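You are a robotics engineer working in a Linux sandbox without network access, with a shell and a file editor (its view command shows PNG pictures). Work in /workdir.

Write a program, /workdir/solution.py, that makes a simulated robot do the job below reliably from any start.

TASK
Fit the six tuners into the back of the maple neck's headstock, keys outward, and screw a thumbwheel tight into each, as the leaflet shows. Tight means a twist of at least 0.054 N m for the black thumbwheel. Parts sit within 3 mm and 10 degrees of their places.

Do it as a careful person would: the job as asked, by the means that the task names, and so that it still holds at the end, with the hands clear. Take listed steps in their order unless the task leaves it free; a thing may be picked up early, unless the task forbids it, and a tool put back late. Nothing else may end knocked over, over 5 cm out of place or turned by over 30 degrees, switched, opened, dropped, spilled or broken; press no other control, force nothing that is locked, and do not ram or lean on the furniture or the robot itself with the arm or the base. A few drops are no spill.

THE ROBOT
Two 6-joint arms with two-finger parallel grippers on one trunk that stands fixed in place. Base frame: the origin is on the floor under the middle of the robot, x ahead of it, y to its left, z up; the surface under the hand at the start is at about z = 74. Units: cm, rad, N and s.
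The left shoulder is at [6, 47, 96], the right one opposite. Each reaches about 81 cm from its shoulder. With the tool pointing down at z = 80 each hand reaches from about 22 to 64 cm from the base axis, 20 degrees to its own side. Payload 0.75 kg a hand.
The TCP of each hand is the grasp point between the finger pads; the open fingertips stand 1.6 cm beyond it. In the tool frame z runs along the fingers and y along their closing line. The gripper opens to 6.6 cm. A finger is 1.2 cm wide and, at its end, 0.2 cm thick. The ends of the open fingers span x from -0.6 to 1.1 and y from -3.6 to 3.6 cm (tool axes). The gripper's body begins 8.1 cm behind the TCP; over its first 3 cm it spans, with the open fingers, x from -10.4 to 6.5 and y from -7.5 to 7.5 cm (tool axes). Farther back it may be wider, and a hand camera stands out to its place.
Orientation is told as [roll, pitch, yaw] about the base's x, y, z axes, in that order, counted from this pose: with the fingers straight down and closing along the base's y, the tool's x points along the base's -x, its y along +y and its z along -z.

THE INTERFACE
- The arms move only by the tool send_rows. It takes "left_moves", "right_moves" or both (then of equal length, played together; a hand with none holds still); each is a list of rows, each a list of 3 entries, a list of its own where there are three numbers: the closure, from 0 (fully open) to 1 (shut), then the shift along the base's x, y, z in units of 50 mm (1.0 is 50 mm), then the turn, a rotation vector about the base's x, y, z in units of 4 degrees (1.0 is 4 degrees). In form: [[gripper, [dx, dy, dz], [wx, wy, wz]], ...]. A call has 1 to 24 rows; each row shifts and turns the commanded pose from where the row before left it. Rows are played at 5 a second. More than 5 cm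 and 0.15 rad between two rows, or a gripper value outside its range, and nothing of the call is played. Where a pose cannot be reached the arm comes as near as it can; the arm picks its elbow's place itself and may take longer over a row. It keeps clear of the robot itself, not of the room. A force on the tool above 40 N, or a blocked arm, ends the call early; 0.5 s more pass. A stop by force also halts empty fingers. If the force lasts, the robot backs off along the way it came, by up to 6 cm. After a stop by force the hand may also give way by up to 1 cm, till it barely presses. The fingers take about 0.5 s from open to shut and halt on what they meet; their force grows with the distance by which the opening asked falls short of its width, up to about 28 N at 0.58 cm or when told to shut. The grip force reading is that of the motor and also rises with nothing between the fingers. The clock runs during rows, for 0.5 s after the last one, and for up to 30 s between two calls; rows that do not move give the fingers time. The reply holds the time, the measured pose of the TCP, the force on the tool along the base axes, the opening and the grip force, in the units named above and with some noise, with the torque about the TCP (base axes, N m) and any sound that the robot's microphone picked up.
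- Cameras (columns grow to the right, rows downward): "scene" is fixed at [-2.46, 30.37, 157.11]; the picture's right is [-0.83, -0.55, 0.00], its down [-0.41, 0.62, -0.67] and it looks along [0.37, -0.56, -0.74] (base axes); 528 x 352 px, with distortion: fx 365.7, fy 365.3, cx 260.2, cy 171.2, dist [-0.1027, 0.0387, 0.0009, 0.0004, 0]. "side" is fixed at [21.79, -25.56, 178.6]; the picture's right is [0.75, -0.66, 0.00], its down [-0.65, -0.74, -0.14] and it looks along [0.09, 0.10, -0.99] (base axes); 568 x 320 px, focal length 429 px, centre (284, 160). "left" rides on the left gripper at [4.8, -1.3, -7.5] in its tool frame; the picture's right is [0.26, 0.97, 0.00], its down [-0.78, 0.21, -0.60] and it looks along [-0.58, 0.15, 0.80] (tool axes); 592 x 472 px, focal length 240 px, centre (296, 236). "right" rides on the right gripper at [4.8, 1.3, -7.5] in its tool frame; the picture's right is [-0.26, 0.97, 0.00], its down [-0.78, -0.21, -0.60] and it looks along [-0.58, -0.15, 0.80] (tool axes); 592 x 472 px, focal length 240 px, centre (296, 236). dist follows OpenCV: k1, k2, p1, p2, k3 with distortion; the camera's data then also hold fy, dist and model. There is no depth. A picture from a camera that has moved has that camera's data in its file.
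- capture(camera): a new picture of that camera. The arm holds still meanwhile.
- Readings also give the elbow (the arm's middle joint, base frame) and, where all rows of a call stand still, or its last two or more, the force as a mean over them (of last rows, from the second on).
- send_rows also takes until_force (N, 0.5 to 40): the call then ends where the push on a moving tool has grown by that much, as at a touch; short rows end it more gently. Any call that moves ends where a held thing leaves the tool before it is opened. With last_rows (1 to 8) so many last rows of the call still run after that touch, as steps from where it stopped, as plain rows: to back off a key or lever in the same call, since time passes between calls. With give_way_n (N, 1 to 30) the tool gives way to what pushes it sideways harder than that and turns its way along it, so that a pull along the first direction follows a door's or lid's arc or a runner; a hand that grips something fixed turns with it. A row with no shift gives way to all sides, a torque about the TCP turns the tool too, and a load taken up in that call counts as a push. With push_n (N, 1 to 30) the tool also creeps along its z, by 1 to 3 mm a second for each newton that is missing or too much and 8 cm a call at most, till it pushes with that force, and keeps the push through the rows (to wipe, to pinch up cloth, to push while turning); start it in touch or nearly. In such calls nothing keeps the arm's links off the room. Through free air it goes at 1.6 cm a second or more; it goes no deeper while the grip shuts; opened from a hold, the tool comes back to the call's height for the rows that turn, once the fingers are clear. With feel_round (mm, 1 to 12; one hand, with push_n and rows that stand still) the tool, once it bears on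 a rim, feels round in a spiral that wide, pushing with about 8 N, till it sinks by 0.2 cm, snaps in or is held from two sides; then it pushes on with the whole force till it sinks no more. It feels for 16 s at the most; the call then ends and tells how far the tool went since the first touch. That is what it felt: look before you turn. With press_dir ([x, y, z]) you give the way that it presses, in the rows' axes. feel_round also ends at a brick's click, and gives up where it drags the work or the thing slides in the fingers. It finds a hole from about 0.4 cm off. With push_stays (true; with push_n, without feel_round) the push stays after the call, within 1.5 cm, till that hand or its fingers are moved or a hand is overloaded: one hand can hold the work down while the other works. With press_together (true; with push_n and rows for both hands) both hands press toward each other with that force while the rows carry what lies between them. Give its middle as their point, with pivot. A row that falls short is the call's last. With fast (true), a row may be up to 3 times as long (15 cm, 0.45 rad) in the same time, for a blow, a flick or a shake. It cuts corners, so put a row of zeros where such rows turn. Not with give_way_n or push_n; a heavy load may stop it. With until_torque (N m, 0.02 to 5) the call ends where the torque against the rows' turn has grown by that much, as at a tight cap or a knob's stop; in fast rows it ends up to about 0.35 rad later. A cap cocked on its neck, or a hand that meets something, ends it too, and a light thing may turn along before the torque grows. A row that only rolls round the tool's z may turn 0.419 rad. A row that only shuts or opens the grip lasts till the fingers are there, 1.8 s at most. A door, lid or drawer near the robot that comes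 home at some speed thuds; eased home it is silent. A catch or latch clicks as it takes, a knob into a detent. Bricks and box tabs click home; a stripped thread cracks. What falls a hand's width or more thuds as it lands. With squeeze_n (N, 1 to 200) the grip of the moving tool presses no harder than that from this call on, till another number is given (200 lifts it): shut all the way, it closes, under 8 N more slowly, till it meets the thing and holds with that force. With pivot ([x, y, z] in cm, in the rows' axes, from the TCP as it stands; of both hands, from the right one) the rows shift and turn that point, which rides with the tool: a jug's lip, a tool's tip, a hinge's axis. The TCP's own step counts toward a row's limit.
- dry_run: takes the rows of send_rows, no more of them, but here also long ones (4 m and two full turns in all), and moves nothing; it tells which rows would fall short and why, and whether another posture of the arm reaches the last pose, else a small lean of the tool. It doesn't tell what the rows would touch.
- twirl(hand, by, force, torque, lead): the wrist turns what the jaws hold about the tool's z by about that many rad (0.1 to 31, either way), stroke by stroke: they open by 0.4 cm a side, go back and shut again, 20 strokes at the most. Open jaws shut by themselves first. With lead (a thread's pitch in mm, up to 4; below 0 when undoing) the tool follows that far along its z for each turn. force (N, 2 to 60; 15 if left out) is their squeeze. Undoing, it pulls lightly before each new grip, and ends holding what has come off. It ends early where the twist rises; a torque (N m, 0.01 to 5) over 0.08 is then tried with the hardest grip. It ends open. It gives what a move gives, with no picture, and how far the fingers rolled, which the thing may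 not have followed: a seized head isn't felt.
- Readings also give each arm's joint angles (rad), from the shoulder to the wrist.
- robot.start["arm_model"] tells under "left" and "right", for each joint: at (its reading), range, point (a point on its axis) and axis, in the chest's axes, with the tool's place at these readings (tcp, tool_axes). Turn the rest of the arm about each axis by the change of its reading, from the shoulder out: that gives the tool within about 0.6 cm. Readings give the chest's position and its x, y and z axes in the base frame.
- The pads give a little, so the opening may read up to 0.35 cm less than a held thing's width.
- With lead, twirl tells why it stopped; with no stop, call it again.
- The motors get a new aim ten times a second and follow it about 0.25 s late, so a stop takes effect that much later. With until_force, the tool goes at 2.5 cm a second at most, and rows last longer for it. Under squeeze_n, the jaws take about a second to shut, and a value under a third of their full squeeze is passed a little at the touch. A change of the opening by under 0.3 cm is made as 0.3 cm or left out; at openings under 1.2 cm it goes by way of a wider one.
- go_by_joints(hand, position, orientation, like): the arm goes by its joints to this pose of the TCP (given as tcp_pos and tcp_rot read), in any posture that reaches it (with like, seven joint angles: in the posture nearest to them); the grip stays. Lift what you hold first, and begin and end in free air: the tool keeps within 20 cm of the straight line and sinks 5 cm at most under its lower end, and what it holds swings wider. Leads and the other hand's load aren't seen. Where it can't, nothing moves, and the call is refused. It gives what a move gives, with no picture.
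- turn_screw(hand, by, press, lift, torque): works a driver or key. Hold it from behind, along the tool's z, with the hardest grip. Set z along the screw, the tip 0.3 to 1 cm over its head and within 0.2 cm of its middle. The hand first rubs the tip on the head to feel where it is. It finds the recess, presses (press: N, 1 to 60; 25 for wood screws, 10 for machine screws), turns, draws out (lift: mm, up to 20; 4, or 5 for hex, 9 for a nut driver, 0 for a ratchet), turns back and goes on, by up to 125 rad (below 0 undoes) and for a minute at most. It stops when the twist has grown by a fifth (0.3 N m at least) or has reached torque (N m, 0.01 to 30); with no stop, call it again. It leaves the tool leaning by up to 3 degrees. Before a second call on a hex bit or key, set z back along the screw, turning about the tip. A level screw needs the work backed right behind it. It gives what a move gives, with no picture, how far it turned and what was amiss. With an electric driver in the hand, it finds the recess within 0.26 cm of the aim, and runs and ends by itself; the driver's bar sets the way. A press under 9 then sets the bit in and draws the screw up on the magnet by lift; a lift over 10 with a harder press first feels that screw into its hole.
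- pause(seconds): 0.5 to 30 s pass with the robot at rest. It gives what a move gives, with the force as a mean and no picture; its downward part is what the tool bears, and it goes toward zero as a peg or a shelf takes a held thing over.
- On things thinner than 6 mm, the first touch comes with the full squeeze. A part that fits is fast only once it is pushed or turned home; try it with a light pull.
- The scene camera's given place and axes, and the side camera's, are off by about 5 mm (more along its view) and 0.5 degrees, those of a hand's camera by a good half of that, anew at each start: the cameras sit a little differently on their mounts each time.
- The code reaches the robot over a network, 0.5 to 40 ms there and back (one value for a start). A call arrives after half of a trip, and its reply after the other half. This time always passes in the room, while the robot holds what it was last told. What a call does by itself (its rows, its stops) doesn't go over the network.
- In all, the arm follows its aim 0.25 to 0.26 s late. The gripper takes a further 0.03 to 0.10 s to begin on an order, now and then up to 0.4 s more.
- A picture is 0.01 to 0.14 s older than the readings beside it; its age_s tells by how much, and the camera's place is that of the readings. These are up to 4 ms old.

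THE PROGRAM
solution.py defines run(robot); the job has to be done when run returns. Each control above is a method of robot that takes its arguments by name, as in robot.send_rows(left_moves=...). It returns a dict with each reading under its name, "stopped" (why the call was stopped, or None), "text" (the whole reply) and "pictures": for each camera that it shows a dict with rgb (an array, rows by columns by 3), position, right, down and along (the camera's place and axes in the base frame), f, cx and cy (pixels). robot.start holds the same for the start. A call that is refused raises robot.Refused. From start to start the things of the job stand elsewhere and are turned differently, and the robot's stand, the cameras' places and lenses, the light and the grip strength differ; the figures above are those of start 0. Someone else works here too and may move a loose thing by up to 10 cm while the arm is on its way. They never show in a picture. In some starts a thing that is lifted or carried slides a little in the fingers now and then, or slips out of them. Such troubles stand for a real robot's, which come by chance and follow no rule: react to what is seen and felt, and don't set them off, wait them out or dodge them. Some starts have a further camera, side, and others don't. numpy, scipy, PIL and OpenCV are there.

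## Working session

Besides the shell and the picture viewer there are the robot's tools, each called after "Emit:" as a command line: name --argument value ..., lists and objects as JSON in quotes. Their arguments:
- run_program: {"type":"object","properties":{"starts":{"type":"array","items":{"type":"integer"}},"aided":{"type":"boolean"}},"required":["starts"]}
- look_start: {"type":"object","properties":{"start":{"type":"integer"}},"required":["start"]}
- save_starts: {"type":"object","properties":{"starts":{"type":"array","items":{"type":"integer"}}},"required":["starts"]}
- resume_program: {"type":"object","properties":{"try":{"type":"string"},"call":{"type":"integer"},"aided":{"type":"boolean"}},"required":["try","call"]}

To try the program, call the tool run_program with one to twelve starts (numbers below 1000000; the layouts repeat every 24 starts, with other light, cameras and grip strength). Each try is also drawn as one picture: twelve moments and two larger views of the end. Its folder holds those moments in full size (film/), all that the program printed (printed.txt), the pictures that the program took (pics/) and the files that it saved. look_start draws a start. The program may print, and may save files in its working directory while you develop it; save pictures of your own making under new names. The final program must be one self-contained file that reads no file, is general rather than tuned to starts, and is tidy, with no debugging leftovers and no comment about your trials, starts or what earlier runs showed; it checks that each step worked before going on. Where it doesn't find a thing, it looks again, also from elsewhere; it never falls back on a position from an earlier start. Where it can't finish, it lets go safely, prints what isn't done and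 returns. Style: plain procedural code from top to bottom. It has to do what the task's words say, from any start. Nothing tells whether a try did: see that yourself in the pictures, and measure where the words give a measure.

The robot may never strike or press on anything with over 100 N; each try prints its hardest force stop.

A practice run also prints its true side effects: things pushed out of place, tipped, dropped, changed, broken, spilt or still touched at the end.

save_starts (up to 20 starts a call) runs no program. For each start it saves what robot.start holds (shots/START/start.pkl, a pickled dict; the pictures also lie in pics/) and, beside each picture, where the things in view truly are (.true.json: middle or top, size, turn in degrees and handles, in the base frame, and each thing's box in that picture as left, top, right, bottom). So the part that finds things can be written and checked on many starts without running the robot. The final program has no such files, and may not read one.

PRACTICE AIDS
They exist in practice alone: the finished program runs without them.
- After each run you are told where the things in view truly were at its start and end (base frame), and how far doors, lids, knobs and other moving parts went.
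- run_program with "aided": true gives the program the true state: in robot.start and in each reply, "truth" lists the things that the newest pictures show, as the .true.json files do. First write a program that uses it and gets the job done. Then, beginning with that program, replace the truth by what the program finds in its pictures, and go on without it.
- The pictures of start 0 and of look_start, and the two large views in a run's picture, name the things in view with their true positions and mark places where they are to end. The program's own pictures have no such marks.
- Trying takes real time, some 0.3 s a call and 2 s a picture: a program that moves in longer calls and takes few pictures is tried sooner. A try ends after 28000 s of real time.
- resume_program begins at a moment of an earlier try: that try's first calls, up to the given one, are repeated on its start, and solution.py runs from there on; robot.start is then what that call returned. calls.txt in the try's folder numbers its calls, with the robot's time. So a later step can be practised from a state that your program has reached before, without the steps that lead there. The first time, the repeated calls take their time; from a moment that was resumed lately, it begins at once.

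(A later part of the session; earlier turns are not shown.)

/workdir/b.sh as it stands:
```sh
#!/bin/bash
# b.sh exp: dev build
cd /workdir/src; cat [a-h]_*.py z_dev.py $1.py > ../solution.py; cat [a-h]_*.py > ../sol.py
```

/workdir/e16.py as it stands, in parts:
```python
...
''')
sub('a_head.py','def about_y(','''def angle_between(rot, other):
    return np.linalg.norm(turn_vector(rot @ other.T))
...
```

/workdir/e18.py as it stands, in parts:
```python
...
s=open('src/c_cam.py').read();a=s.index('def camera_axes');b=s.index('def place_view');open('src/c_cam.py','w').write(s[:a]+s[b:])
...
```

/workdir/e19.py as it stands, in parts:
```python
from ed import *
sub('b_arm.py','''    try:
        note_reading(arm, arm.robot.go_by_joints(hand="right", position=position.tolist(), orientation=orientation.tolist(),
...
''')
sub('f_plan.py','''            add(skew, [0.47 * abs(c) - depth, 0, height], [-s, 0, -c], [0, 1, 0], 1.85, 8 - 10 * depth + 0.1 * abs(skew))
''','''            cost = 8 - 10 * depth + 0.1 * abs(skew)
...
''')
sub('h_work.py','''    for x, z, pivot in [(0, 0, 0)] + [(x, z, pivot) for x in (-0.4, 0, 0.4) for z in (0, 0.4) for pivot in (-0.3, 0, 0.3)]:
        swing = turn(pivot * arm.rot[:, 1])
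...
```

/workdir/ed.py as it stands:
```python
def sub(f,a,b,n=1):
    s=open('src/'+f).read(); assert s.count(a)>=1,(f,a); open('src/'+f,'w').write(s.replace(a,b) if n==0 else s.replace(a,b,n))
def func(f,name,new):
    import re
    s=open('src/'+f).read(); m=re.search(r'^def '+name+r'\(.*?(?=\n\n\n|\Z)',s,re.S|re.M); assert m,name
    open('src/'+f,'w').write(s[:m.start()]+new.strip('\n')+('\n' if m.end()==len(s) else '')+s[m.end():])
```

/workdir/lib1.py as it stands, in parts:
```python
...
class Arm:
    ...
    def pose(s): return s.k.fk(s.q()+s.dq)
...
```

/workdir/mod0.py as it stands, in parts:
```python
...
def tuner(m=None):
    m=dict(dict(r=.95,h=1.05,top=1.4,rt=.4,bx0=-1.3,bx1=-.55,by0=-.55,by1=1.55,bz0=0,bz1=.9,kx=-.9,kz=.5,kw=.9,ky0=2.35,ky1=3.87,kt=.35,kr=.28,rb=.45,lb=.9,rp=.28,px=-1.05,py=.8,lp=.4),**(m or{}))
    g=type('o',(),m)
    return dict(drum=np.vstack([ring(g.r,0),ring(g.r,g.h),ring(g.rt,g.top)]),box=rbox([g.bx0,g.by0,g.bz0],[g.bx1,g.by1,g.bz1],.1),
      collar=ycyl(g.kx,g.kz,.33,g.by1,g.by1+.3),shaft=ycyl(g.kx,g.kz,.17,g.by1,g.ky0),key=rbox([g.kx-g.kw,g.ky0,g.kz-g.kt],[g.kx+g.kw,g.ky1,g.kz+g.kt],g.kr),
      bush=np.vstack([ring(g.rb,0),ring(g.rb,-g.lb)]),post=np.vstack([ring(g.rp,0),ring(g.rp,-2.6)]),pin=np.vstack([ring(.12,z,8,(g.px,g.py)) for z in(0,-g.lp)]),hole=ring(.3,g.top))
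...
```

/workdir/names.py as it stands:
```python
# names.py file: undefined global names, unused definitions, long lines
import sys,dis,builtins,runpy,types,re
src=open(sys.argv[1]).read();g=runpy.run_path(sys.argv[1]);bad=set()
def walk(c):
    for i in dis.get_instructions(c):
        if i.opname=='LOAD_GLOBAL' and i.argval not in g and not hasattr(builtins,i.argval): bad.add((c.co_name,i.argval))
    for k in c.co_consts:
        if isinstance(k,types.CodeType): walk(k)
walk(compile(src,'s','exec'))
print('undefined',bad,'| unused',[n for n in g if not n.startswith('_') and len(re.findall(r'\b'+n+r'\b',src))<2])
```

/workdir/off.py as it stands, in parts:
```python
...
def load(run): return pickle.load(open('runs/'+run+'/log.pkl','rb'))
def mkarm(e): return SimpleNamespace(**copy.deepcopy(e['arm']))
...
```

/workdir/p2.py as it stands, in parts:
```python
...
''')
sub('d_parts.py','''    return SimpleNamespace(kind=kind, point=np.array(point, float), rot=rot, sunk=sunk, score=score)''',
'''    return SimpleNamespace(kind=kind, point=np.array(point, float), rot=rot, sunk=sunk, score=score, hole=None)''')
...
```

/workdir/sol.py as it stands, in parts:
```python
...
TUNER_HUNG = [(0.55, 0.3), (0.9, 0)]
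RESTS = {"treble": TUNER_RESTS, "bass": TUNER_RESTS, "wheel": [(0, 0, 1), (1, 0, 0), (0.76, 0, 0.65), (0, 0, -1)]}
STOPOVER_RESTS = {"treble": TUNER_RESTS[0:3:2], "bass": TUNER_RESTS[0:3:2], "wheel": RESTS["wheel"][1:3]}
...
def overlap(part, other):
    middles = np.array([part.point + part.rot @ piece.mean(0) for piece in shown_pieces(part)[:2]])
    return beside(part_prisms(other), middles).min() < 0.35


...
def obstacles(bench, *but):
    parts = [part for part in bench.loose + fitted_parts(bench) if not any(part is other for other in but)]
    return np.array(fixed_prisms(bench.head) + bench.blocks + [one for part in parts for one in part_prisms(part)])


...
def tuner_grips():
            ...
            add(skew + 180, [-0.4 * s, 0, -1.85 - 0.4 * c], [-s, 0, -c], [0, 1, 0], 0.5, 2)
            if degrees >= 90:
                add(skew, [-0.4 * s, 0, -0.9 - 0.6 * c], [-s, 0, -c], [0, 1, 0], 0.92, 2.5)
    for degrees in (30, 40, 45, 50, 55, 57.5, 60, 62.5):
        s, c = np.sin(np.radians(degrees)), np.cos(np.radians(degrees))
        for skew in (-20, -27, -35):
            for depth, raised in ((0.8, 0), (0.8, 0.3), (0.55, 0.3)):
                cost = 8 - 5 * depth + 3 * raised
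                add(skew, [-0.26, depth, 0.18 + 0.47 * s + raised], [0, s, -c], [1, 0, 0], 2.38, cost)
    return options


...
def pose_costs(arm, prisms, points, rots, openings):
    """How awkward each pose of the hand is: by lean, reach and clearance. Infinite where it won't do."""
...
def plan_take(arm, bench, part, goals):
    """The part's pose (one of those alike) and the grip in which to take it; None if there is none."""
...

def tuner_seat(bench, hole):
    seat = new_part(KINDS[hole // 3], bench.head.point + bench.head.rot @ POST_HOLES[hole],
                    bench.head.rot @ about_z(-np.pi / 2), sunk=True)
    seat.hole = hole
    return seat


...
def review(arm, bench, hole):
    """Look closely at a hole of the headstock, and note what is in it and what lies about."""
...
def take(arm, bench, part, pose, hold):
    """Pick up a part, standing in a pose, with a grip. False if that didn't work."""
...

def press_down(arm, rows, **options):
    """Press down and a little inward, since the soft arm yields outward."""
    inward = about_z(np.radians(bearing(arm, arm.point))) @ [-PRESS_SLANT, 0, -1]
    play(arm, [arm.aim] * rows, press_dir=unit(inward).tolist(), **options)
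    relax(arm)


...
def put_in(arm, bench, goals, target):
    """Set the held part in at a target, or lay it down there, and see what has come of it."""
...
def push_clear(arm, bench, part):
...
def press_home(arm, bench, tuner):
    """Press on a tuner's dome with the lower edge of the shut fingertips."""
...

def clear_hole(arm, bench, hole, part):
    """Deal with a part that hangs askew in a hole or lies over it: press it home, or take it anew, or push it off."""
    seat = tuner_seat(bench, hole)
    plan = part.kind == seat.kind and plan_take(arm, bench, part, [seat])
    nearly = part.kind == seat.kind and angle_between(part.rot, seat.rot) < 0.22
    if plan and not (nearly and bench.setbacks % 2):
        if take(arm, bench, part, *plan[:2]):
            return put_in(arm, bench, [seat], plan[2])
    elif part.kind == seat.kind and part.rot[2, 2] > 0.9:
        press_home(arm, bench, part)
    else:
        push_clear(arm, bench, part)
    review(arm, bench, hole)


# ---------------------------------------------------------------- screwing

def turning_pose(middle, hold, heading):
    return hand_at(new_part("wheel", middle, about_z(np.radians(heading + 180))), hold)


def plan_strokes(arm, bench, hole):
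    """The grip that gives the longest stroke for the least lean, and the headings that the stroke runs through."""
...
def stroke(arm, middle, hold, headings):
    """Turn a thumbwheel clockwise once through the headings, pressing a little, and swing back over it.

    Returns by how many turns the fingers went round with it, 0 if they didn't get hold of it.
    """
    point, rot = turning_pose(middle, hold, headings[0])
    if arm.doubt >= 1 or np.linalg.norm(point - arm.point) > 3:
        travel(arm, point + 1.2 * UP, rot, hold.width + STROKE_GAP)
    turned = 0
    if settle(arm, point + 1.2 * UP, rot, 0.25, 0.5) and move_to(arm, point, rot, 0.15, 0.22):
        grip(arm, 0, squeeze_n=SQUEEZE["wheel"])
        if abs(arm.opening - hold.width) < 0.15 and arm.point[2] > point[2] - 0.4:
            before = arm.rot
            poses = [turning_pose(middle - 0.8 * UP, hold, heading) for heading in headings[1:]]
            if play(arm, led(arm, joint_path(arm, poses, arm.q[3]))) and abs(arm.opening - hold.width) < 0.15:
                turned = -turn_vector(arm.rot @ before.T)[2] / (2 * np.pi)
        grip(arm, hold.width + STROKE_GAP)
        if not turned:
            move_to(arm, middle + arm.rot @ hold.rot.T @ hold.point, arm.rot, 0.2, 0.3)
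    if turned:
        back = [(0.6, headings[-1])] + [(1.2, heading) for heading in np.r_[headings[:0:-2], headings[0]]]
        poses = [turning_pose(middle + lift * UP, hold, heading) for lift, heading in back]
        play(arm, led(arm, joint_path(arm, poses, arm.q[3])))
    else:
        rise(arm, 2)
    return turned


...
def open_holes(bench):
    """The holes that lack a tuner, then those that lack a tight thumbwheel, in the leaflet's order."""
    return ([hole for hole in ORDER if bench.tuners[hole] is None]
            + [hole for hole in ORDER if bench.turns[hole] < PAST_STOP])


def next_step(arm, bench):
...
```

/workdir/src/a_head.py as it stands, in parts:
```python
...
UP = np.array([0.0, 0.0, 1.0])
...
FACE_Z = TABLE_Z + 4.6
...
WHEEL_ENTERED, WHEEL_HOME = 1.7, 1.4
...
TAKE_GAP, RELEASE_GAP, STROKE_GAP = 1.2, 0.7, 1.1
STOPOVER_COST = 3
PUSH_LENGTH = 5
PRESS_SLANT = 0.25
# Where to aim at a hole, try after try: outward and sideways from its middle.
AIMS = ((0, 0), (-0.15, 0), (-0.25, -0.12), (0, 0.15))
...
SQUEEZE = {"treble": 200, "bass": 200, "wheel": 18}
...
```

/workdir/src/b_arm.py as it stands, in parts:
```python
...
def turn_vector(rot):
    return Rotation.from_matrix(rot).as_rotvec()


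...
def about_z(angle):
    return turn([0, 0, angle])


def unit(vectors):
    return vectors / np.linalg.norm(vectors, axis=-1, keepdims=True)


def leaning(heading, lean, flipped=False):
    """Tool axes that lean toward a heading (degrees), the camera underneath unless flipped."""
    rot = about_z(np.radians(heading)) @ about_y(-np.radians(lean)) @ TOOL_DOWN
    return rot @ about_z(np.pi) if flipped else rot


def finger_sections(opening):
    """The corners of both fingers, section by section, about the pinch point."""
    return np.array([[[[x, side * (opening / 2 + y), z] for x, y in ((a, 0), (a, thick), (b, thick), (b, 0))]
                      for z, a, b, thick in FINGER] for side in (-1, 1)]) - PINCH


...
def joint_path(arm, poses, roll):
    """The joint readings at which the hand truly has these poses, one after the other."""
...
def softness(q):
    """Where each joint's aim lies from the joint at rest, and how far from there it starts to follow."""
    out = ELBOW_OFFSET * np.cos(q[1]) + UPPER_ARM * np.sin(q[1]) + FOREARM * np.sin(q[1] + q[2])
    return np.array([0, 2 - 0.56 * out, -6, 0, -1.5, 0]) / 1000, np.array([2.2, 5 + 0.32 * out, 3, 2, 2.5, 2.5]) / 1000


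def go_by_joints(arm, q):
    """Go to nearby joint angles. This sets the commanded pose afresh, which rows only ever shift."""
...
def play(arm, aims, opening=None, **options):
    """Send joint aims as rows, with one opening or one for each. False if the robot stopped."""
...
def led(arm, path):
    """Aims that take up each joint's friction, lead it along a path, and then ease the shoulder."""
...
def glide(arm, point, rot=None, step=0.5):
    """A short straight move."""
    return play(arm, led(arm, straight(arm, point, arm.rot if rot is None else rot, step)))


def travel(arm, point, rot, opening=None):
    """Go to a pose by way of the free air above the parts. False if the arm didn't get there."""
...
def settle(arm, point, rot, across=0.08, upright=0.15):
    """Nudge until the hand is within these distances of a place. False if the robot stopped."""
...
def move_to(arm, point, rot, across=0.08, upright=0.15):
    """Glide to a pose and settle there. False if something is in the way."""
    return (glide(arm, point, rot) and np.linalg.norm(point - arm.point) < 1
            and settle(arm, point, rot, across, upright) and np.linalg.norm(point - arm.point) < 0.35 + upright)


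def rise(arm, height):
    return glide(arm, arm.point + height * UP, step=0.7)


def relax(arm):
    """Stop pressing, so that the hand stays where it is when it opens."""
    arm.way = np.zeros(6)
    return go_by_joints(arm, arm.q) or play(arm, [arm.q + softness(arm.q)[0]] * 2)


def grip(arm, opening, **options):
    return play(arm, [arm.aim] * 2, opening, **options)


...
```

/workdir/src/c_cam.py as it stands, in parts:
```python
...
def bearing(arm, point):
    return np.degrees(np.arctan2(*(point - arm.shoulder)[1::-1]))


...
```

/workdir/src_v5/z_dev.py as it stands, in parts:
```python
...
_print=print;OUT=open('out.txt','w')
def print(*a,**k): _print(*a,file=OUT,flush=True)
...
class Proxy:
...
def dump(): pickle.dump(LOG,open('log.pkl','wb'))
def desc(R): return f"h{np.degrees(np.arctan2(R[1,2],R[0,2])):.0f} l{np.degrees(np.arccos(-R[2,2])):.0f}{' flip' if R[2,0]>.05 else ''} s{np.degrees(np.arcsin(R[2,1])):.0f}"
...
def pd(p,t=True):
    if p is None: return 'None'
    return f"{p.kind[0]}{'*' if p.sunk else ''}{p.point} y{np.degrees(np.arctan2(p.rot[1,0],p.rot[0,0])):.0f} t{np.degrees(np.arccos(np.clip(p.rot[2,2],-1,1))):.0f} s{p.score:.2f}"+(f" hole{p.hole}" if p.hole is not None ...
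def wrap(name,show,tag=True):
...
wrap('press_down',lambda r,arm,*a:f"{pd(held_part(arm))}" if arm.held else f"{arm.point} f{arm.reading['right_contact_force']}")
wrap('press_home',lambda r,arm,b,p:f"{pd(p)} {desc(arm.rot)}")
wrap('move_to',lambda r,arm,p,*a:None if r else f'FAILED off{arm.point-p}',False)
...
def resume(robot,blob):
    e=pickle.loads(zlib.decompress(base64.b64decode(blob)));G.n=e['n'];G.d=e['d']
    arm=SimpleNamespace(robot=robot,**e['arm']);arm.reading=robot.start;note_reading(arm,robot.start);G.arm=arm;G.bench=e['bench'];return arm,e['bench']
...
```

```bash
cd /workdir; cat rs.py; cat > src/x14.py <<'EOF'
def tinfo(arm,mid):
    T=arm.robot.truth
    w=min([t for t in T if t['name'].startswith('black')],key=lambda t:np.linalg.norm(np.array(t['centre'])-mid))
    u=min([t for t in T if 'tuner' in t['name'] and 'side' in t['name']],key=lambda t:np.linalg.norm(np.array(t['centre'])-mid-[1.45*np.sign(mid[0]-G.bench.head.point[0]),0.4,-2]))
    n=[t for t in T if 'neck' in t['name']]
    f=arm.reading['right_contact_force']
    return f"w{w['centre'][2]:.1f}/{w['tilt']}/{w['yaw']:.0f} u{u['centre'][2]:.1f}/{u['tilt']} n{n[0]['centre'][1] if n else ''} f{f[0]:.0f},{f[1]:.0f},{f[2]:.0f}"
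def vstroke(arm,middle,hold,headings,depth,slant,push=0):
    point, rot = turning_pose(middle, hold, headings[0])
    if arm.doubt >= 1 or np.linalg.norm(point - arm.point) > 3:
        travel(arm, point + 1.2 * UP, rot, hold.width + STROKE_GAP)
    if not(settle(arm, point + 1.2 * UP, rot, 0.25, 0.5) and move_to(arm, point, rot, 0.15, 0.22)):
        rise(arm,2);_print('nope');return
    R=about_z(np.radians(bearing(arm,middle)))
    def off(): return ((arm.point-arm.rot@hold.rot.T@hold.point-middle)@R).round(2)
    grip(arm, 0, squeeze_n=SQUEEZE["wheel"]);s=f"d{depth} s{slant} p{push} grip{off()} {tinfo(arm,middle)}"
    down=R@[-slant,0,-1]
    poses=[turning_pose(middle+depth*down,hold,h) for h in headings[1:]]
    if push:
        play(arm,led(arm,joint_path(arm,poses,arm.q[3])),push_n=push,press_dir=unit(down).tolist())
        s+=f" | end{off()} {tinfo(arm,middle)}"
        relax(arm)
    else:
        play(arm,led(arm,joint_path(arm,poses,arm.q[3])))
        s+=f" | end{off()} {tinfo(arm,middle)}"
        if depth>1: play(arm,[arm.q+softness(arm.q)[0]]*2)
    grip(arm, hold.width + STROKE_GAP)
    s+=f" | open{off()} {tinfo(arm,middle)}"
    back = [(0.6, headings[-1])] + [(1.2, heading) for heading in np.r_[headings[:0:-2], headings[0]]]
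    poses = [turning_pose(middle + lift * UP, hold, heading) for lift, heading in back]
    play(arm, led(arm, joint_path(arm, poses, arm.q[3])))
    print('V',s.replace('  ',' '))
def run(robot):
    robot=Proxy(robot)
    try:
        arm,bench=resume(robot,BLOB)
        hole=open_holes(bench)[0]
        for rep in range(4):
            plan=plan_strokes(arm,bench,hole)
            middle=np.r_[bench.tuners[hole].point[:2], FACE_Z + WHEEL_HOME + 0.1]
            for v in VARIANTS:
                for k in range(2): vstroke(arm,middle,*plan,*v)
            review(arm,bench,hole)
            if not bench.wheels[hole]: break
    finally: dump()
VARIANTS=[(1.6,.25),(2.5,.25),(0,.25,2),(0.8,.25)]
EOF
python3 rs.py 040_start153 705 x14
```

```text
# rs.py run call exp : dev build that resumes from a mark or any logged call
import sys,pickle,zlib,base64,os,sol
L=pickle.load(open(f'runs/{sys.argv[1]}/log.pkl','rb'));M=[e for e in L if e['kind']=='mark'];n=int(sys.argv[2])
e=[e for e in M if e['n']==n]
if e: e=e[0]
else:
    print([e['n'] for e in M])
    e=dict(n=n,arm=[e for e in L if e['n']==n][-1]['arm'],bench=[e for e in L if e['n']<=n and e.get('bench')][-1]['bench'],d=M[0]['d'])
os.system(f'./b.sh {sys.argv[3]}')
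open('solution.py','a').write('\nBLOB=%r\n'%base64.b64encode(zlib.compress(pickle.dumps(e))))
```

Emit:
resume_program --try "040_start153" --call 705 --aided true

```text
start 153: the program ran to its end; ended at 1958 s after 279 calls; force stops 1, the hardest at 40 N; side effects: none; picture: runs/041_start153/film.png
truly, at the start (base frame, cm): treble side tuner middle [41.1, 0.3, 76.6], turned -91.0 degrees; treble side tuner middle [41.0, -5.2, 76.6], turned -91.0 degrees; treble side tuner middle [41.0, -10.7, 76.6], turned -91.0 degrees; bass side tuner middle [33.7, 0.3, 76.6], turned -91.0 degrees; bass side tuner middle [33.7, -5.2, 76.6], turned -91.0 degrees; bass side tuner middle [33.6, -10.7, 76.6], turned -91.0 degrees; black thumbwheel middle [46.5, -18.6, 74.8], turned -58.0 degrees; black thumbwheel middle [42.4, -17.8, 74.8], turned 161.0 degrees; black thumbwheel middle [37.9, -37.3, 74.8], turned -131.0 degrees; black thumbwheel middle [46.2, -24.5, 74.8], turned 177.0 degrees; black thumbwheel middle [46.9, -29.3, 74.8], turned 4.0 degrees; black thumbwheel middle [45.8, -38.4, 74.8], turned 147.0 degrees; tuner block middle [37.4, -5.4, 75.6], turned -91.0 degrees; red tape gun middle [45.6, 19.4, 76.9], turned 2.0 degrees; thumbwheel block middle [38.3, -27.0, 74.8], turned -90.0 degrees; maple guitar neck middle [54.3, -29.2, 77.6], turned -90.0 degrees
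truly, at the end (base frame, cm): treble side tuner middle [58.6, -3.8, 78.0], turned -93.0 degrees; treble side tuner middle [58.6, -7.8, 78.0], turned -94.0 degrees; treble side tuner middle [58.6, 0.2, 78.0], turned -94.0 degrees; bass side tuner middle [50.2, 0.3, 78.0], turned -89.0 degrees; bass side tuner middle [50.2, -7.7, 78.0], turned -88.0 degrees; bass side tuner middle [50.2, -3.7, 78.0], turned -89.0 degrees; black thumbwheel middle [47.9, -26.1, 74.8], turned 101.0 degrees; black thumbwheel middle [57.1, -8.1, 80.0], turned 120.0 degrees; black thumbwheel middle [37.9, -37.3, 74.8], turned -131.0 degrees; black thumbwheel middle [57.1, -4.1, 80.0], turned -117.0 degrees; black thumbwheel middle [46.9, -29.3, 74.8], turned 4.0 degrees; black thumbwheel middle [57.1, -0.1, 80.0], turned 102.0 degrees; tuner leaflet middle [71.6, -19.4, 87.3], turned -94.0 degrees; tuner block middle [37.1, -5.6, 75.6], turned -90.0 degrees; maple guitar neck middle [54.3, -28.4, 77.6], turned -90.0 degrees; thumbwheel block middle [38.3, -27.0, 74.8], turned -90.0 degrees
truly, parts that move: brown carton right bottom flap turns from 90 (shut) to 0 (open) degrees: -0 at the start, -0 to -0 on the way, -0 at the end; brown carton back bottom flap turns from 90 (shut) to 0 (open) degrees: 0 at the start, 0 to 0 on the way, 0 at the end; brown carton right wall turns from 90 (shut) to 0 (open) degrees: 2 at the start, 2 to 2 on the way, 2 at the end
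```

```bash
cd /workdir; grep -E '^V|!!' runs/041_start153/out.txt | sed -E 's/ +/ /g' | sort -s -k2,4 | cut -c1-230
```

```text
!! 945 1875.8 ['stopped in row 19 (right hand): the force on the tool passed its limit at 40 N (the readings are from after the stop); the commanded pose is now the measured one']
V d0 s0.25 p2 grip[ 0.03 -0.02 -0.04] w80.2/0/96 u78.0/0 n-28.8 f-1,-1,0 | end[ 0.21 -0.28 -0.26] w80.2/0/-9 u78.1/1 n-28.8 f-3,-7,0 | open[ 0.22 -0.27 -0.25] w80.2/0/-9 u78.0/0 n-28.8 f0,0,-1
V d0 s0.25 p2 grip[ 0.09 -0.02 0.2 ] w80.2/0/-9 u78.1/0 n-28.8 f16,8,-0 | end[ 0.16 -0.21 -0.23] w80.1/0/-111 u78.1/0 n-28.8 f-2,-6,0 | open[ 0.16 -0.19 -0.22] w80.1/0/-110 u78.0/0 n-28.8 f0,-1,-1
V d0 s0.25 p2 grip[-0.03 -0.02 0.24] w80.1/0/120 u78.1/0 n-28.8 f-14,-7,0 | end[-0.12 0.03 -0.26] w80.1/1/119 u78.1/1 n-28.8 f-1,-2,-0 | open[-0.12 0.03 -0.25] w80.0/0/121 u78.0/0 n-28.8 f1,2,-2
V d0 s0.25 p2 grip[-0.01 -0.13 -0.27] w80.1/2/123 u78.0/2 n-28.8 f-6,-3,-0 | end[-0.3 0.49 -0.35] w80.1/1/119 u78.1/1 n-28.6 f-18,-18,-0 | open[-0.31 0.46 -0.33] w80.0/0/121 u78.0/0 n-28.6 f1,0,-2
V d0 s0.25 p2 grip[ 0. 0.07 -0.02] w80.0/0/122 u78.0/0 n-28.6 f19,8,3 | end[-0.01 -0.13 -0.24] w80.1/2/120 u78.1/2 n-28.7 f-1,-3,0 | open[ 0.01 -0.13 -0.21] w80.0/0/121 u78.0/0 n-28.7 f0,-0,-2
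V d0 s0.25 p2 grip[-0.07 0.01 -0.13] w80.1/2/122 u78.1/2 n-28.7 f-7,-4,0 | end[-0.27 0.37 -0.26] w80.1/0/119 u78.1/0 n-28.5 f-16,-16,-1 | open[-0.27 0.38 -0.21] w80.0/0/120 u78.0/0 n-28.5 f0,0,-2
V d0 s0.25 p2 grip[ 0.08 -0.08 0.11] w80.1/1/122 u78.0/1 n-28.4 f4,2,-0 | end[ 0.09 -0.02 -0.27] w80.0/0/119 u78.1/0 n-28.4 f-10,-11,1 | open[ 0.1 -0.01 -0.21] w80.0/0/120 u78.0/0 n-28.4 f-10,-10,-1
V d0 s0.25 p2 grip[-0.08 -0.04 -0.01] w80.0/1/120 u78.1/1 n-28.4 f-13,-7,0 | end[-0.28 0.44 -0.24] w80.1/1/119 u78.1/1 n-28.4 f-6,-5,0 | open[-0.27 0.42 -0.23] w80.0/0/120 u78.0/0 n-28.4 f1,1,-2
V d0.8 s0.25 p0 grip[ 0.11 -0.11 0.22] w80.2/3/-107 u78.1/3 n-28.8 f-5,-2,-0 | end[ 0.04 -0.09 0.05] w80.1/0/157 u78.0/0 n-28.8 f-8,-12,1 | open[ 0.04 -0.06 0.05] w80.1/0/157 u78.0/0 n-28.8 f-5,-8,2
V d0.8 s0.25 p0 grip[0.05 0.04 0.02] w80.1/0/157 u78.1/0 n-28.8 f-12,-7,-1 | end[-0.01 -0.11 -0.06] w80.1/0/64 u78.1/0 n-28.8 f-11,-14,-0 | open[0.03 0.04 0.1 ] w80.1/0/64 u78.0/0 n-28.8 f-12,-13,1
V d0.8 s0.25 p0 grip[ 0.01 -0.12 -0.13] w80.1/2/120 u78.1/2 n-28.6 f-3,-2,0 | end[-0.2 0.4 -0.34] w80.0/0/118 u78.1/0 n-28.6 f-7,-4,1 | open[-0.19 0.31 -0.28] w80.0/0/120 u78.0/0 n-28.6 f-7,-6,1
V d0.8 s0.25 p0 grip[ 0.01 -0.15 -0.08] w80.0/1/120 u78.1/1 n-28.6 f22,10,-0 | end[-0.08 0.2 -0.25] w80.0/1/119 u78.1/0 n-28.6 f-8,-8,1 | open[-0.03 0.25 -0.14] w80.0/0/120 u78.0/0 n-28.6 f-11,-13,0
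V d0.8 s0.25 p0 grip[ 0.23 -0.1 0.38] w80.1/4/122 u78.0/4 n-28.5 f12,5,2 | end[-0.09 0.17 -0.2 ] w80.1/0/119 u78.1/0 n-28.5 f-16,-17,0 | open[-0.03 0.2 -0.19] w80.0/0/120 u78.0/0 n-28.5 f-2,-2,2
V d0.8 s0.25 p0 grip[-0.01 -0.04 -0.15] w80.1/0/120 u78.1/0 n-28.5 f-12,-5,-0 | end[-0.13 0.23 -0.2 ] w80.1/0/119 u78.1/0 n-28.5 f-5,-7,0 | open[-0.07 0.23 -0.23] w80.0/0/120 u78.0/0 n-28.5 f1,1,0
V d0.8 s0.25 p0 grip[ 0.03 -0.1 0.16] w80.1/1/121 u78.0/1 n-28.4 f-8,-4,0 | end[-0.15 0.18 -0.24] w80.1/1/119 u78.1/1 n-28.4 f-12,-13,-0 | open[-0.12 0.2 -0.2 ] w80.0/0/121 u78.0/0 n-28.4 f4,4,0
V d0.8 s0.25 p0 grip[ 0.04 -0.16 -0.25] w80.1/1/122 u78.0/1 n-28.4 f-1,-0,0 | end[-0.23 0.37 -0.3 ] w80.0/0/119 u78.1/0 n-28.4 f-15,-14,2 | open[-0.19 0.36 -0.25] w80.0/0/120 u78.0/0 n-28.4 f-9,-8,1
V d1.6 s0.25 p0 grip[0.11 0.11 0.11] w80.4/0/121 u78.2/0 n-28.8 f-7,-3,-1 | end[ 0.12 -0.2 -0.15] w80.3/0/24 u78.1/0 n-28.8 f-7,-9,2 | open[ 0.12 -0.17 -0.05] w80.3/0/24 u78.0/0 n-28.8 f-10,-10,-2
V d1.6 s0.25 p0 grip[0.05 0.04 0.32] w80.4/0/24 u78.2/0 n-28.8 f-15,-6,-1 | end[ 0.17 -0.21 -0.15] w80.2/0/-62 u78.0/0 n-28.8 f1,-1,4 | open[ 0.21 -0.17 -0.08] w80.2/0/-62 u78.0/0 n-28.8 f-9,-10,-2
V d1.6 s0.25 p0 grip[ 0.13 -0.07 0.12] w80.3/2/66 u78.2/2 n-28.8 f-18,-8,-1 | end[ 0.1 -0.1 -0.19] w80.1/0/-32 u78.0/0 n-28.8 f3,1,4 | open[ 0.11 -0.06 -0.12] w80.1/0/-32 u78.0/0 n-28.8 f-9,-10,-1
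V d1.6 s0.25 p0 grip[ 0.02 -0.03 0.09] w80.1/0/-32 u78.1/0 n-28.8 f1,1,1 | end[ 0.1 -0.12 -0.11] w80.1/0/-134 u78.0/0 n-28.8 f-11,-13,4 | open[ 0.13 -0.11 0.04] w80.1/0/-134 u78.0/0 n-28.8 f-8,-10,-0
V d1.6 s0.25 p0 grip[ 0.07 -0.06 -0.04] w80.1/1/121 u78.0/1 n-28.6 f-7,-2,-1 | end[ 0.09 -0.17 -0.29] w80.0/0/119 u78.1/0 n-28.6 f-10,-14,2 | open[ 0.09 -0.13 -0.18] w80.0/0/120 u78.0/0 n-28.6 f-10,-11,-1
V d1.6 s0.25 p0 grip[-0.09 -0.02 -0.02] w80.0/1/121 u78.1/1 n-28.6 f-13,-6,-0 | end[ 0.3 -0.36 -0.28] w80.0/0/119 u78.1/0 n-28.6 f-4,-9,3 | open[ 0.44 -0.32 -0.03] w80.0/0/121 u78.0/0 n-28.6 f-11,-12,0
V d1.6 s0.25 p0 grip[ 0.06 -0.02 -0.36] w80.0/1/121 u78.0/1 n-28.5 f21,11,1 | end[-0.06 0.08 -0.29] w80.1/1/118 u78.1/1 n-28.5 f-17,-17,4 | open[-0.1 0.11 -0.17] w80.0/0/120 u78.0/0 n-28.5 f-5,-5,-1
V d1.6 s0.25 p0 grip[-0.04 0.01 -0.08] w80.1/1/120 u78.1/1 n-28.5 f-7,-2,1 | end[ 0.14 -0.22 -0.25] w80.0/0/119 u78.1/0 n-28.5 f-12,-18,2 | open[ 0.29 -0.16 0.14] w80.0/0/120 u78.0/0 n-28.5 f-7,-9,0
V d2.5 s0.25 p0 grip[ 0.02 -0.11 -0.09] w80.3/1/-62 u78.0/1 n-28.8 f4,2,-1 | end[ 0.32 -0.37 -0.29] w80.2/0/-164 u78.1/0 n-28.8 f8,5,7 | open[ 0.32 -0.37 -0.26] w80.2/0/-163 u78.0/0 n-28.8 f1,0,-3
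V d2.5 s0.25 p0 grip[0.03 0.09 0.02] w80.2/1/-162 u78.1/1 n-28.8 f15,6,0 | end[ 0.29 -0.33 -0.28] w80.2/0/96 u78.1/0 n-28.8 f1,-3,6 | open[ 0.3 -0.29 -0.24] w80.2/0/97 u78.0/0 n-28.8 f-10,-9,-0
V d2.5 s0.25 p0 grip[-0.01 0.03 -0.07] w80.1/1/-134 u78.1/1 n-28.8 f-1,-0,0 | end[ 0.35 -0.35 -0.29] w80.0/0/132 u78.1/0 n-28.8 f1,-3,7 | open[ 0.4 -0.42 -0.07] w80.0/0/134 u78.0/0 n-28.8 f-4,-4,1
V d2.5 s0.25 p0 grip[-0.05 -0.04 0.2 ] w80.0/0/134 u78.0/0 n-28.8 f13,7,0 | end[ 0.33 -0.33 -0.3 ] w80.0/0/119 u78.1/0 n-28.8 f-10,-13,5 | open[ 0.37 -0.31 -0.25] w80.0/0/120 u78.0/0 n-28.8 f-8,-9,-1
V d2.5 s0.25 p0 grip[0.06 0.03 0.42] w80.4/2/123 u78.3/2 n-28.6 f4,2,0 | end[ 0.37 -0.43 -0.31] w80.0/0/119 u78.1/0 n-28.6 f-0,-4,7 | open[ 0.45 -0.26 -0.02] w80.0/0/121 u78.0/0 n-28.6 f-5,-6,0
V d2.5 s0.25 p0 grip[0.11 0.08 0.18] w80.1/3/123 u78.1/3 n-28.6 f-8,-6,-0 | end[ 0.3 -0.37 -0.3 ] w80.0/0/119 u78.1/0 n-28.6 f8,3,6 | open[ 0.29 -0.35 -0.26] w80.0/0/120 u78.0/0 n-28.6 f0,-1,-3
V d2.5 s0.25 p0 grip[ 0.04 0.07 -0.29] w80.1/2/123 u78.1/2 n-28.5 f16,9,0 | end[ 0.35 -0.43 -0.31] w80.0/0/119 u78.1/0 n-28.5 f10,6,8 | open[ 0.35 -0.38 -0.24] w80.0/0/120 u78.0/0 n-28.5 f-9,-11,-1
V d2.5 s0.25 p0 grip[-0.1 -0.04 -0.14] w80.1/1/122 u78.0/1 n-28.5 f-0,0,-0 | end[-0.27 0.28 -0.43] w80.1/1/121 u78.1/1 n-28.4 f-1,2,4 | open[ 0.03 0.35 -0.01] w80.0/0/121 u78.0/0 n-28.4 f-11,-12,0
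```

```bash
cd /workdir; cat > e20.py <<'EOF'
from ed import *
sub('a_head.py','''PRESS_SLANT = 0.25
''','''PRESS_SLANT, STROKE_PRESS = 0.25, 1.6
''')
sub('h_work.py','''def press_down(arm, rows, **options):
    """Press down and a little inward, since the soft arm yields outward."""
    inward = about_z(np.radians(bearing(arm, arm.point))) @ [-PRESS_SLANT, 0, -1]
    play(arm, [arm.aim] * rows, press_dir=unit(inward).tolist(), **options)
    relax(arm)
''','''def pressing_way(arm):
    """Down and a little inward, since the soft arm yields outward."""
    return unit(about_z(np.radians(bearing(arm, arm.point))) @ [-PRESS_SLANT, 0, -1])


def press_down(arm, rows, **options):
    play(arm, [arm.aim] * rows, press_dir=pressing_way(arm).tolist(), **options)
    relax(arm)
''')
sub('h_work.py','''            before = arm.rot
            poses = [turning_pose(middle - 0.8 * UP, hold, heading) for heading in headings[1:]]
            if play(arm, led(arm, joint_path(arm, poses, arm.q[3]))) and abs(arm.opening - hold.width) < 0.15:
                turned = -turn_vector(arm.rot @ before.T)[2] / (2 * np.pi)
''','''            before, pressed = arm.rot, middle + STROKE_PRESS * pressing_way(arm)
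            poses = [turning_pose(pressed, hold, heading) for heading in np.r_[headings[0], headings]]
            if play(arm, led(arm, joint_path(arm, poses, arm.q[3]))) and abs(arm.opening - hold.width) < 0.15:
                turned = -turn_vector(arm.rot @ before.T)[2] / (2 * np.pi)
            ease(arm)
''')
sub('h_work.py','''    """Turn a thumbwheel clockwise once through the headings, pressing a little, and swing back over it.

    Returns''','''    """Turn a thumbwheel clockwise once through the headings, and swing back over it.

    The hand presses meanwhile, which keeps the tuner's pin in its hole.
    Returns''')
sub('b_arm.py','''def relax(arm):
    """Stop pressing, so that the hand stays where it is when it opens."""
    arm.way = np.zeros(6)
    return go_by_joints(arm, arm.q) or play(arm, [arm.q + softness(arm.q)[0]] * 2)
''','''def ease(arm):
    """Stop pressing, so that the hand stays where it is when it opens."""
    arm.way = np.zeros(6)
    return play(arm, [arm.q + softness(arm.q)[0]] * 2)


def relax(arm):
    """The same where the robot itself has moved the commanded pose."""
    return go_by_joints(arm, arm.q) or ease(arm)
''')
sub('d_parts.py','''RESTS = {"treble"''','''# Where and which way a fingertip can push a tuner round in its hole: on its key, shaft or gear box.
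TWIST_PUSHES = np.array([[(-0.02, 3.1, 0.15), (-1, 0, 0)], [(-1.84, 3.1, 0.15), (1, 0, 0)],
                         [(-0.74, 1.9, 0.1), (-1, 0, 0)], [(-1.32, 1.2, 0.1), (1, 0, 0)],
                         [(-1.15, -0.72, 0.1), (0, 1, 0)]])
RESTS = {"treble"''')
sub('f_plan.py','''def tuner_seat(bench, hole):''','''def plan_twist(arm, bench, tuner, twist):
    """How shut fingers can best push a tuner round in its hole: the places that they pass, and their axes."""
    rots = np.array([leaning(heading, lean) for heading in range(-60, 121, 10) for lean in range(0, 66, 5)])
    tips = finger_sections(0)[:, 0].reshape(-1, 3) @ rots.transpose(0, 2, 1)
    foot = np.c_[tips.mean(1)[:, :2], tips[..., 2].min(1)]
    options = []
    for place, way in (TWIST_PUSHES * [1, -1 if tuner.kind == "bass" else 1, 1]) @ tuner.rot.T:
        lever = np.cross(place, way)[2] * np.sign(twist)
        path, costs = [], 2 / lever if lever > 0 else np.inf
        for share, gap in ((0, 0.5), (0.3, 0), (0.65, 0), (1, -0.1)):
            axes = about_z(share * twist)
            forward_ = axes @ unit(way * [1, 1, 0])
            back = ((tips - foot[:, None]) @ forward_).max(1, keepdims=True) + gap
            path.append(tuner.point + axes @ place - foot - back * forward_)
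            prisms = obstacles(bench, tuner) if share else obstacles(bench)
            costs = costs + pose_costs(arm, prisms, path[-1], rots, np.zeros(len(rots))) / 4
        options.append((costs.min(), np.array(path)[:, costs.argmin()], rots[costs.argmin()]))
    cost, *push = min(options, key=lambda option: option[0])
    return push if np.isfinite(cost) else None


def tuner_seat(bench, hole):'''.replace('forward_','ahead'))
sub('h_work.py','''def clear_hole(arm, bench, hole, part):''','''def twist_home(arm, bench, tuner, twist):
    """Push a tuner round in its hole, toward where its pin drops in."""
    push = plan_twist(arm, bench, tuner, np.clip(twist, -0.7, 0.7))
    if push:
        points, rot = push
        if travel(arm, points[0] + 2 * UP, rot, 0) and all(move_to(arm, point, rot, 0.1, 0.2) for point in points):
            glide(arm, points[-2], rot)
        rise(arm, 2)


def clear_hole(arm, bench, hole, part):''')
func('h_work.py','clear_hole','''
def clear_hole(arm, bench, hole, part):
    """Deal with a part that hangs askew in a hole or lies over it: take it anew, help it home, or push it off."""
    seat = tuner_seat(bench, hole)
    hangs, twist = part.kind == seat.kind and part.rot[2, 2] > 0.9, turn_vector(seat.rot @ part.rot.T)[2]
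    plan = part.kind == seat.kind and plan_take(arm, bench, part, [seat])
    if plan and not (hangs and (bench.setbacks % 3 != 1 or plan[1].width == CORNER_WIDTH)):
        if take(arm, bench, part, *plan[:2]):
            return put_in(arm, bench, [seat], plan[2])
    elif hangs and abs(twist) > (0.2 if bench.setbacks % 2 else 0.08):
        twist_home(arm, bench, part, twist)
    elif hangs:
        press_home(arm, bench, part)
    else:
        push_clear(arm, bench, part)
    review(arm, bench, hole)
''')
sub('f_plan.py','[1, 0, 0], 2.38, cost)','[1, 0, 0], CORNER_WIDTH, cost)')
sub('a_head.py','''STOPOVER_COST = 3
''','''# A grip across the gear box's corner would turn a tuner that hangs free in a hole.
CORNER_WIDTH = 2.38
STOPOVER_COST = 3
''')
sub('z_dev.py',"wrap('press_home'","wrap('twist_home',lambda r,arm,b,p,t:f'{pd(p)} {desc(arm.rot)} tw{np.degrees(t):.0f}')\nwrap('plan_twist',lambda r,*a:r and f'{r[0].tolist()[0]} {r[0][-1]} {desc(r[1])}' or 'NONE')\nwrap('press_home'")
EOF
python3 e20.py; ./b.sh x3; python3 names.py sol.py; cat > t85.py <<'EOF'
from off import *
for r,n in (('040_start151',128),('040_start151',228),('040_start153',783)):
    e=[e for e in load(r) if e['kind']=='mark' and e['n']==n][0]
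    arm=mkarm(e);b=e['bench'];h=open_holes(b)[0];seat=tuner_seat(b,h)
    p=[p for p in b.loose if overlap(p,seat)][0];tw=turn_vector(seat.rot@p.rot.T)[2]
    for t in (tw,-tw):
        q=plan_twist(arm,b,p,np.clip(t,-.7,.7))
        print(r,n,p.point,p.score,np.degrees(t).round(),q and (q[0]-p.point,np.degrees(np.arctan2(q[1][1,2],q[1][0,2])),np.degrees(np.arccos(-q[1][2,2]))))
EOF
python3 t85.py; cat src/x11.py
```

```text
undefined set() | unused ['run']
040_start151 128 [66.391 -5.083 78.929] 0.480196340779331 -19.0 (array([[-2.126,  0.359,  0.972],
       [-1.598,  0.65 ,  0.972],
       [-1.513,  0.795,  0.972],
       [-1.307,  0.933,  0.972]]), np.float64(40.0), np.float64(50.0))
040_start151 128 [66.391 -5.083 78.929] 0.480196340779331 19.0 None
040_start151 228 [66.63  -5.103 79.539] 0.4701146716550873 -49.0 (array([[-2.151, -0.651,  0.833],
       [-1.775,  0.082,  0.833],
       [-1.738,  0.418,  0.833],
       [-1.5  ,  0.773,  0.833]]), np.float64(40.0), np.float64(45.0))
040_start151 228 [66.63  -5.103 79.539] 0.4701146716550873 49.0 None
040_start153 783 [57.454 -8.41  78.8  ] 0.7767135940244906 -106.0 (array([[-2.731,  0.389,  0.909],
       [-2.096,  0.951,  0.909],
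       [-1.777,  1.394,  0.909],
       [-1.236,  1.69 ,  0.909]]), np.float64(40.0), np.float64(25.000000000000004))
040_start153 783 [57.454 -8.41  78.8  ] 0.7767135940244906 106.0 (array([[-0.308,  1.804,  0.873],
       [-1.191,  1.469,  0.873],
       [-1.589,  1.125,  0.873],
       [-1.857,  0.719,  0.873]]), np.float64(40.0), np.float64(25.000000000000004))
def run(robot):
    robot=Proxy(robot)
    try:
        arm,bench=resume(robot,BLOB)
        for _ in range(NSTEP): next_step(arm,bench)
    finally: dump()
NSTEP=2
```

```bash
cd /workdir; cat > e21.py <<'EOF'
from ed import *
sub('d_parts.py','''TWIST_PUSHES = np.array([[(-0.02, 3.1, 0.15), (-1, 0, 0)], [(-1.84, 3.1, 0.15), (1, 0, 0)],
                         [(-0.74, 1.9, 0.1), (-1, 0, 0)], [(-1.32, 1.2, 0.1), (1, 0, 0)],
                         [(-1.15, -0.72, 0.1), (0, 1, 0)]])
''','''TWIST_PUSHES = np.array([[(-0.02, 3.1, 0.5), (-1, 0, 0)], [(-1.84, 3.1, 0.5), (1, 0, 0)],
                         [(-0.74, 1.9, 0.5), (-1, 0, 0)], [(-1.32, 1.2, 0.5), (1, 0, 0)],
                         [(-1.15, -0.72, 0.5), (0, 1, 0)]])
''')
func('f_plan.py','plan_twist','''
def plan_twist(arm, bench, tuner, twist):
    """How shut fingers can best push a tuner round in its hole: the places that they pass, and their axes."""
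    rots = np.array([leaning(heading, lean) for heading in range(-60, 121, 10) for lean in range(0, 66, 5)])
    tips = finger_sections(0)[:, 0].reshape(-1, 3) @ rots.transpose(0, 2, 1)
    foot = np.c_[tips.mean(1)[:, :2], tips[..., 2].min(1)]
    options = []
    for place, way in (TWIST_PUSHES * [1, -1 if tuner.kind == "bass" else 1, 1]) @ tuner.rot.T * [1, 1, 0]:
        lever = np.cross(place, way)[2] * np.sign(twist)
        path, costs = [], 2 / lever if lever > 0 else np.inf
        for share, gap in ((0, 0.5), (0.3, 0), (0.65, 0), (1, -0.1)):
            axes = about_z(share * twist)
            back = ((tips - foot[:, None]) @ axes @ way).max(1, keepdims=True) + gap
            path.append(np.r_[tuner.point[:2], FACE_Z + 0.5] + (place - back * way) @ axes.T - foot)
            prisms = obstacles(bench, tuner) if share else obstacles(bench)
            costs = costs + pose_costs(arm, prisms, path[-1], rots, np.zeros(len(rots))) / 4
        options.append((costs.min(), np.array(path)[:, costs.argmin()], rots[costs.argmin()]))
    cost, *push = min(options, key=lambda option: option[0])
    return push if np.isfinite(cost) else None
''')
EOF
python3 e21.py; cat > src/x15.py <<'EOF'
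def run(robot):
    robot=Proxy(robot)
    try:
        arm,bench=resume(robot,BLOB);hole=open_holes(bench)[0];bench.setbacks=1
        for _ in range(8):
            next_step(arm,bench);bench.setbacks+=1
            if bench.tuners[hole]: break
    finally: dump()
EOF
python3 rs.py 040_start151 128 x15; python3 names.py sol.py; python3 t85.py
```

```text
undefined set() | unused ['run']
040_start151 128 [66.391 -5.083 78.929] 0.480196340779331 -19.0 (array([[-1.969,  0.401,  0.817],
       [-1.455,  0.672,  0.817],
       [-1.367,  0.801,  0.817],
       [-1.163,  0.922,  0.817]]), np.float64(40.0), np.float64(50.0))
040_start151 128 [66.391 -5.083 78.929] 0.480196340779331 19.0 (array([[ 3.021, -0.178,  0.806],
       [ 2.791,  0.596,  0.806],
       [ 2.668,  0.941,  0.806],
       [ 2.442,  1.354,  0.806]]), np.float64(50.0), np.float64(59.99999999999999))
040_start151 228 [66.63  -5.103 79.539] 0.4701146716550873 -49.0 (array([[-2.185, -0.619,  0.206],
       [-1.787,  0.127,  0.206],
       [-1.674,  0.484,  0.206],
       [-1.452,  0.806,  0.206]]), np.float64(29.999999999999996), np.float64(50.0))
040_start151 228 [66.63  -5.103 79.539] 0.4701146716550873 49.0 None
040_start153 783 [57.454 -8.41  78.8  ] 0.7767135940244906 -106.0 (array([[-0.665, -2.188,  0.888],
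       [-1.11 , -1.546,  0.888],
       [-1.42 , -1.248,  0.888],
       [-1.589, -0.763,  0.888]]), np.float64(49.99999999999999), np.float64(25.000000000000004))
040_start153 783 [57.454 -8.41  78.8  ] 0.7767135940244906 106.0 (array([[-0.37 ,  1.788,  0.909],
       [-1.26 ,  1.443,  0.909],
       [-1.56 ,  1.174,  0.909],
       [-1.852,  0.767,  0.909]]), np.float64(29.999999999999996), np.float64(29.999999999999993))
```

Emit:
resume_program --try "040_start151" --call 128 --aided true

```text
start 151: the program ran to its end; ended at 278 s after 39 calls; force stops 0; side effects: none; picture: runs/042_start151/film.png
truly, at the start (base frame, cm): treble side tuner middle [52.3, -0.4, 76.6], turned -85.0 degrees; treble side tuner middle [52.8, -5.9, 76.6], turned -85.0 degrees; treble side tuner middle [53.2, -11.4, 76.6], turned -85.0 degrees; bass side tuner middle [47.0, 7.6, 75.3], turned -51.0 degrees; bass side tuner middle [45.5, -6.5, 76.6], turned -85.0 degrees; bass side tuner middle [45.9, -12.0, 76.6], turned -85.0 degrees; black thumbwheel middle [39.1, -24.0, 74.8], turned 156.0 degrees; black thumbwheel middle [39.1, -7.2, 74.8], turned 77.0 degrees; black thumbwheel middle [49.9, -39.1, 74.8], turned -148.0 degrees; black thumbwheel middle [57.1, -25.5, 74.8], turned 150.0 degrees; black thumbwheel middle [51.6, -33.9, 75.5], turned 13.0 degrees; black thumbwheel middle [55.9, -18.6, 74.8], turned 17.0 degrees; tuner block middle [49.1, -6.4, 75.6], turned -85.0 degrees; red tape gun middle [55.7, 19.4, 76.9], turned 2.0 degrees; thumbwheel block middle [48.3, -27.0, 74.8], turned -90.0 degrees; maple guitar neck middle [64.3, -29.2, 77.6], turned -90.0 degrees
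truly, at the end (base frame, cm): treble side tuner middle [68.4, -4.6, 78.0], turned -91.0 degrees; treble side tuner middle [52.8, -5.9, 76.6], turned -85.0 degrees; treble side tuner middle [68.4, -0.6, 78.0], turned -92.0 degrees; bass side tuner middle [47.0, 7.6, 75.3], turned -51.0 degrees; bass side tuner middle [45.5, -6.6, 76.6], turned -85.0 degrees; bass side tuner middle [45.9, -12.0, 76.6], turned -85.0 degrees; black thumbwheel middle [39.1, -24.0, 74.8], turned 156.0 degrees; black thumbwheel middle [39.1, -7.2, 74.8], turned 77.0 degrees; black thumbwheel middle [49.9, -39.1, 74.8], turned -148.0 degrees; black thumbwheel middle [57.1, -25.5, 74.8], turned 150.0 degrees; black thumbwheel middle [51.6, -33.9, 75.5], turned 13.0 degrees; black thumbwheel middle [55.9, -18.6, 74.8], turned 17.0 degrees; tuner leaflet middle [81.3, -12.2, 87.3], turned -90.0 degrees; tuner block middle [49.1, -6.4, 75.6], turned -85.0 degrees; maple guitar neck middle [64.2, -29.3, 77.6], turned -90.0 degrees; thumbwheel block middle [48.3, -27.0, 74.8], turned -90.0 degrees
truly, parts that move: brown carton right bottom flap turns from 90 (shut) to 0 (open) degrees: -0 at the start, -0 to -0 on the way, -0 at the end; brown carton back bottom flap turns from 90 (shut) to 0 (open) degrees: 0 at the start, 0 to 0 on the way, 0 at the end
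```

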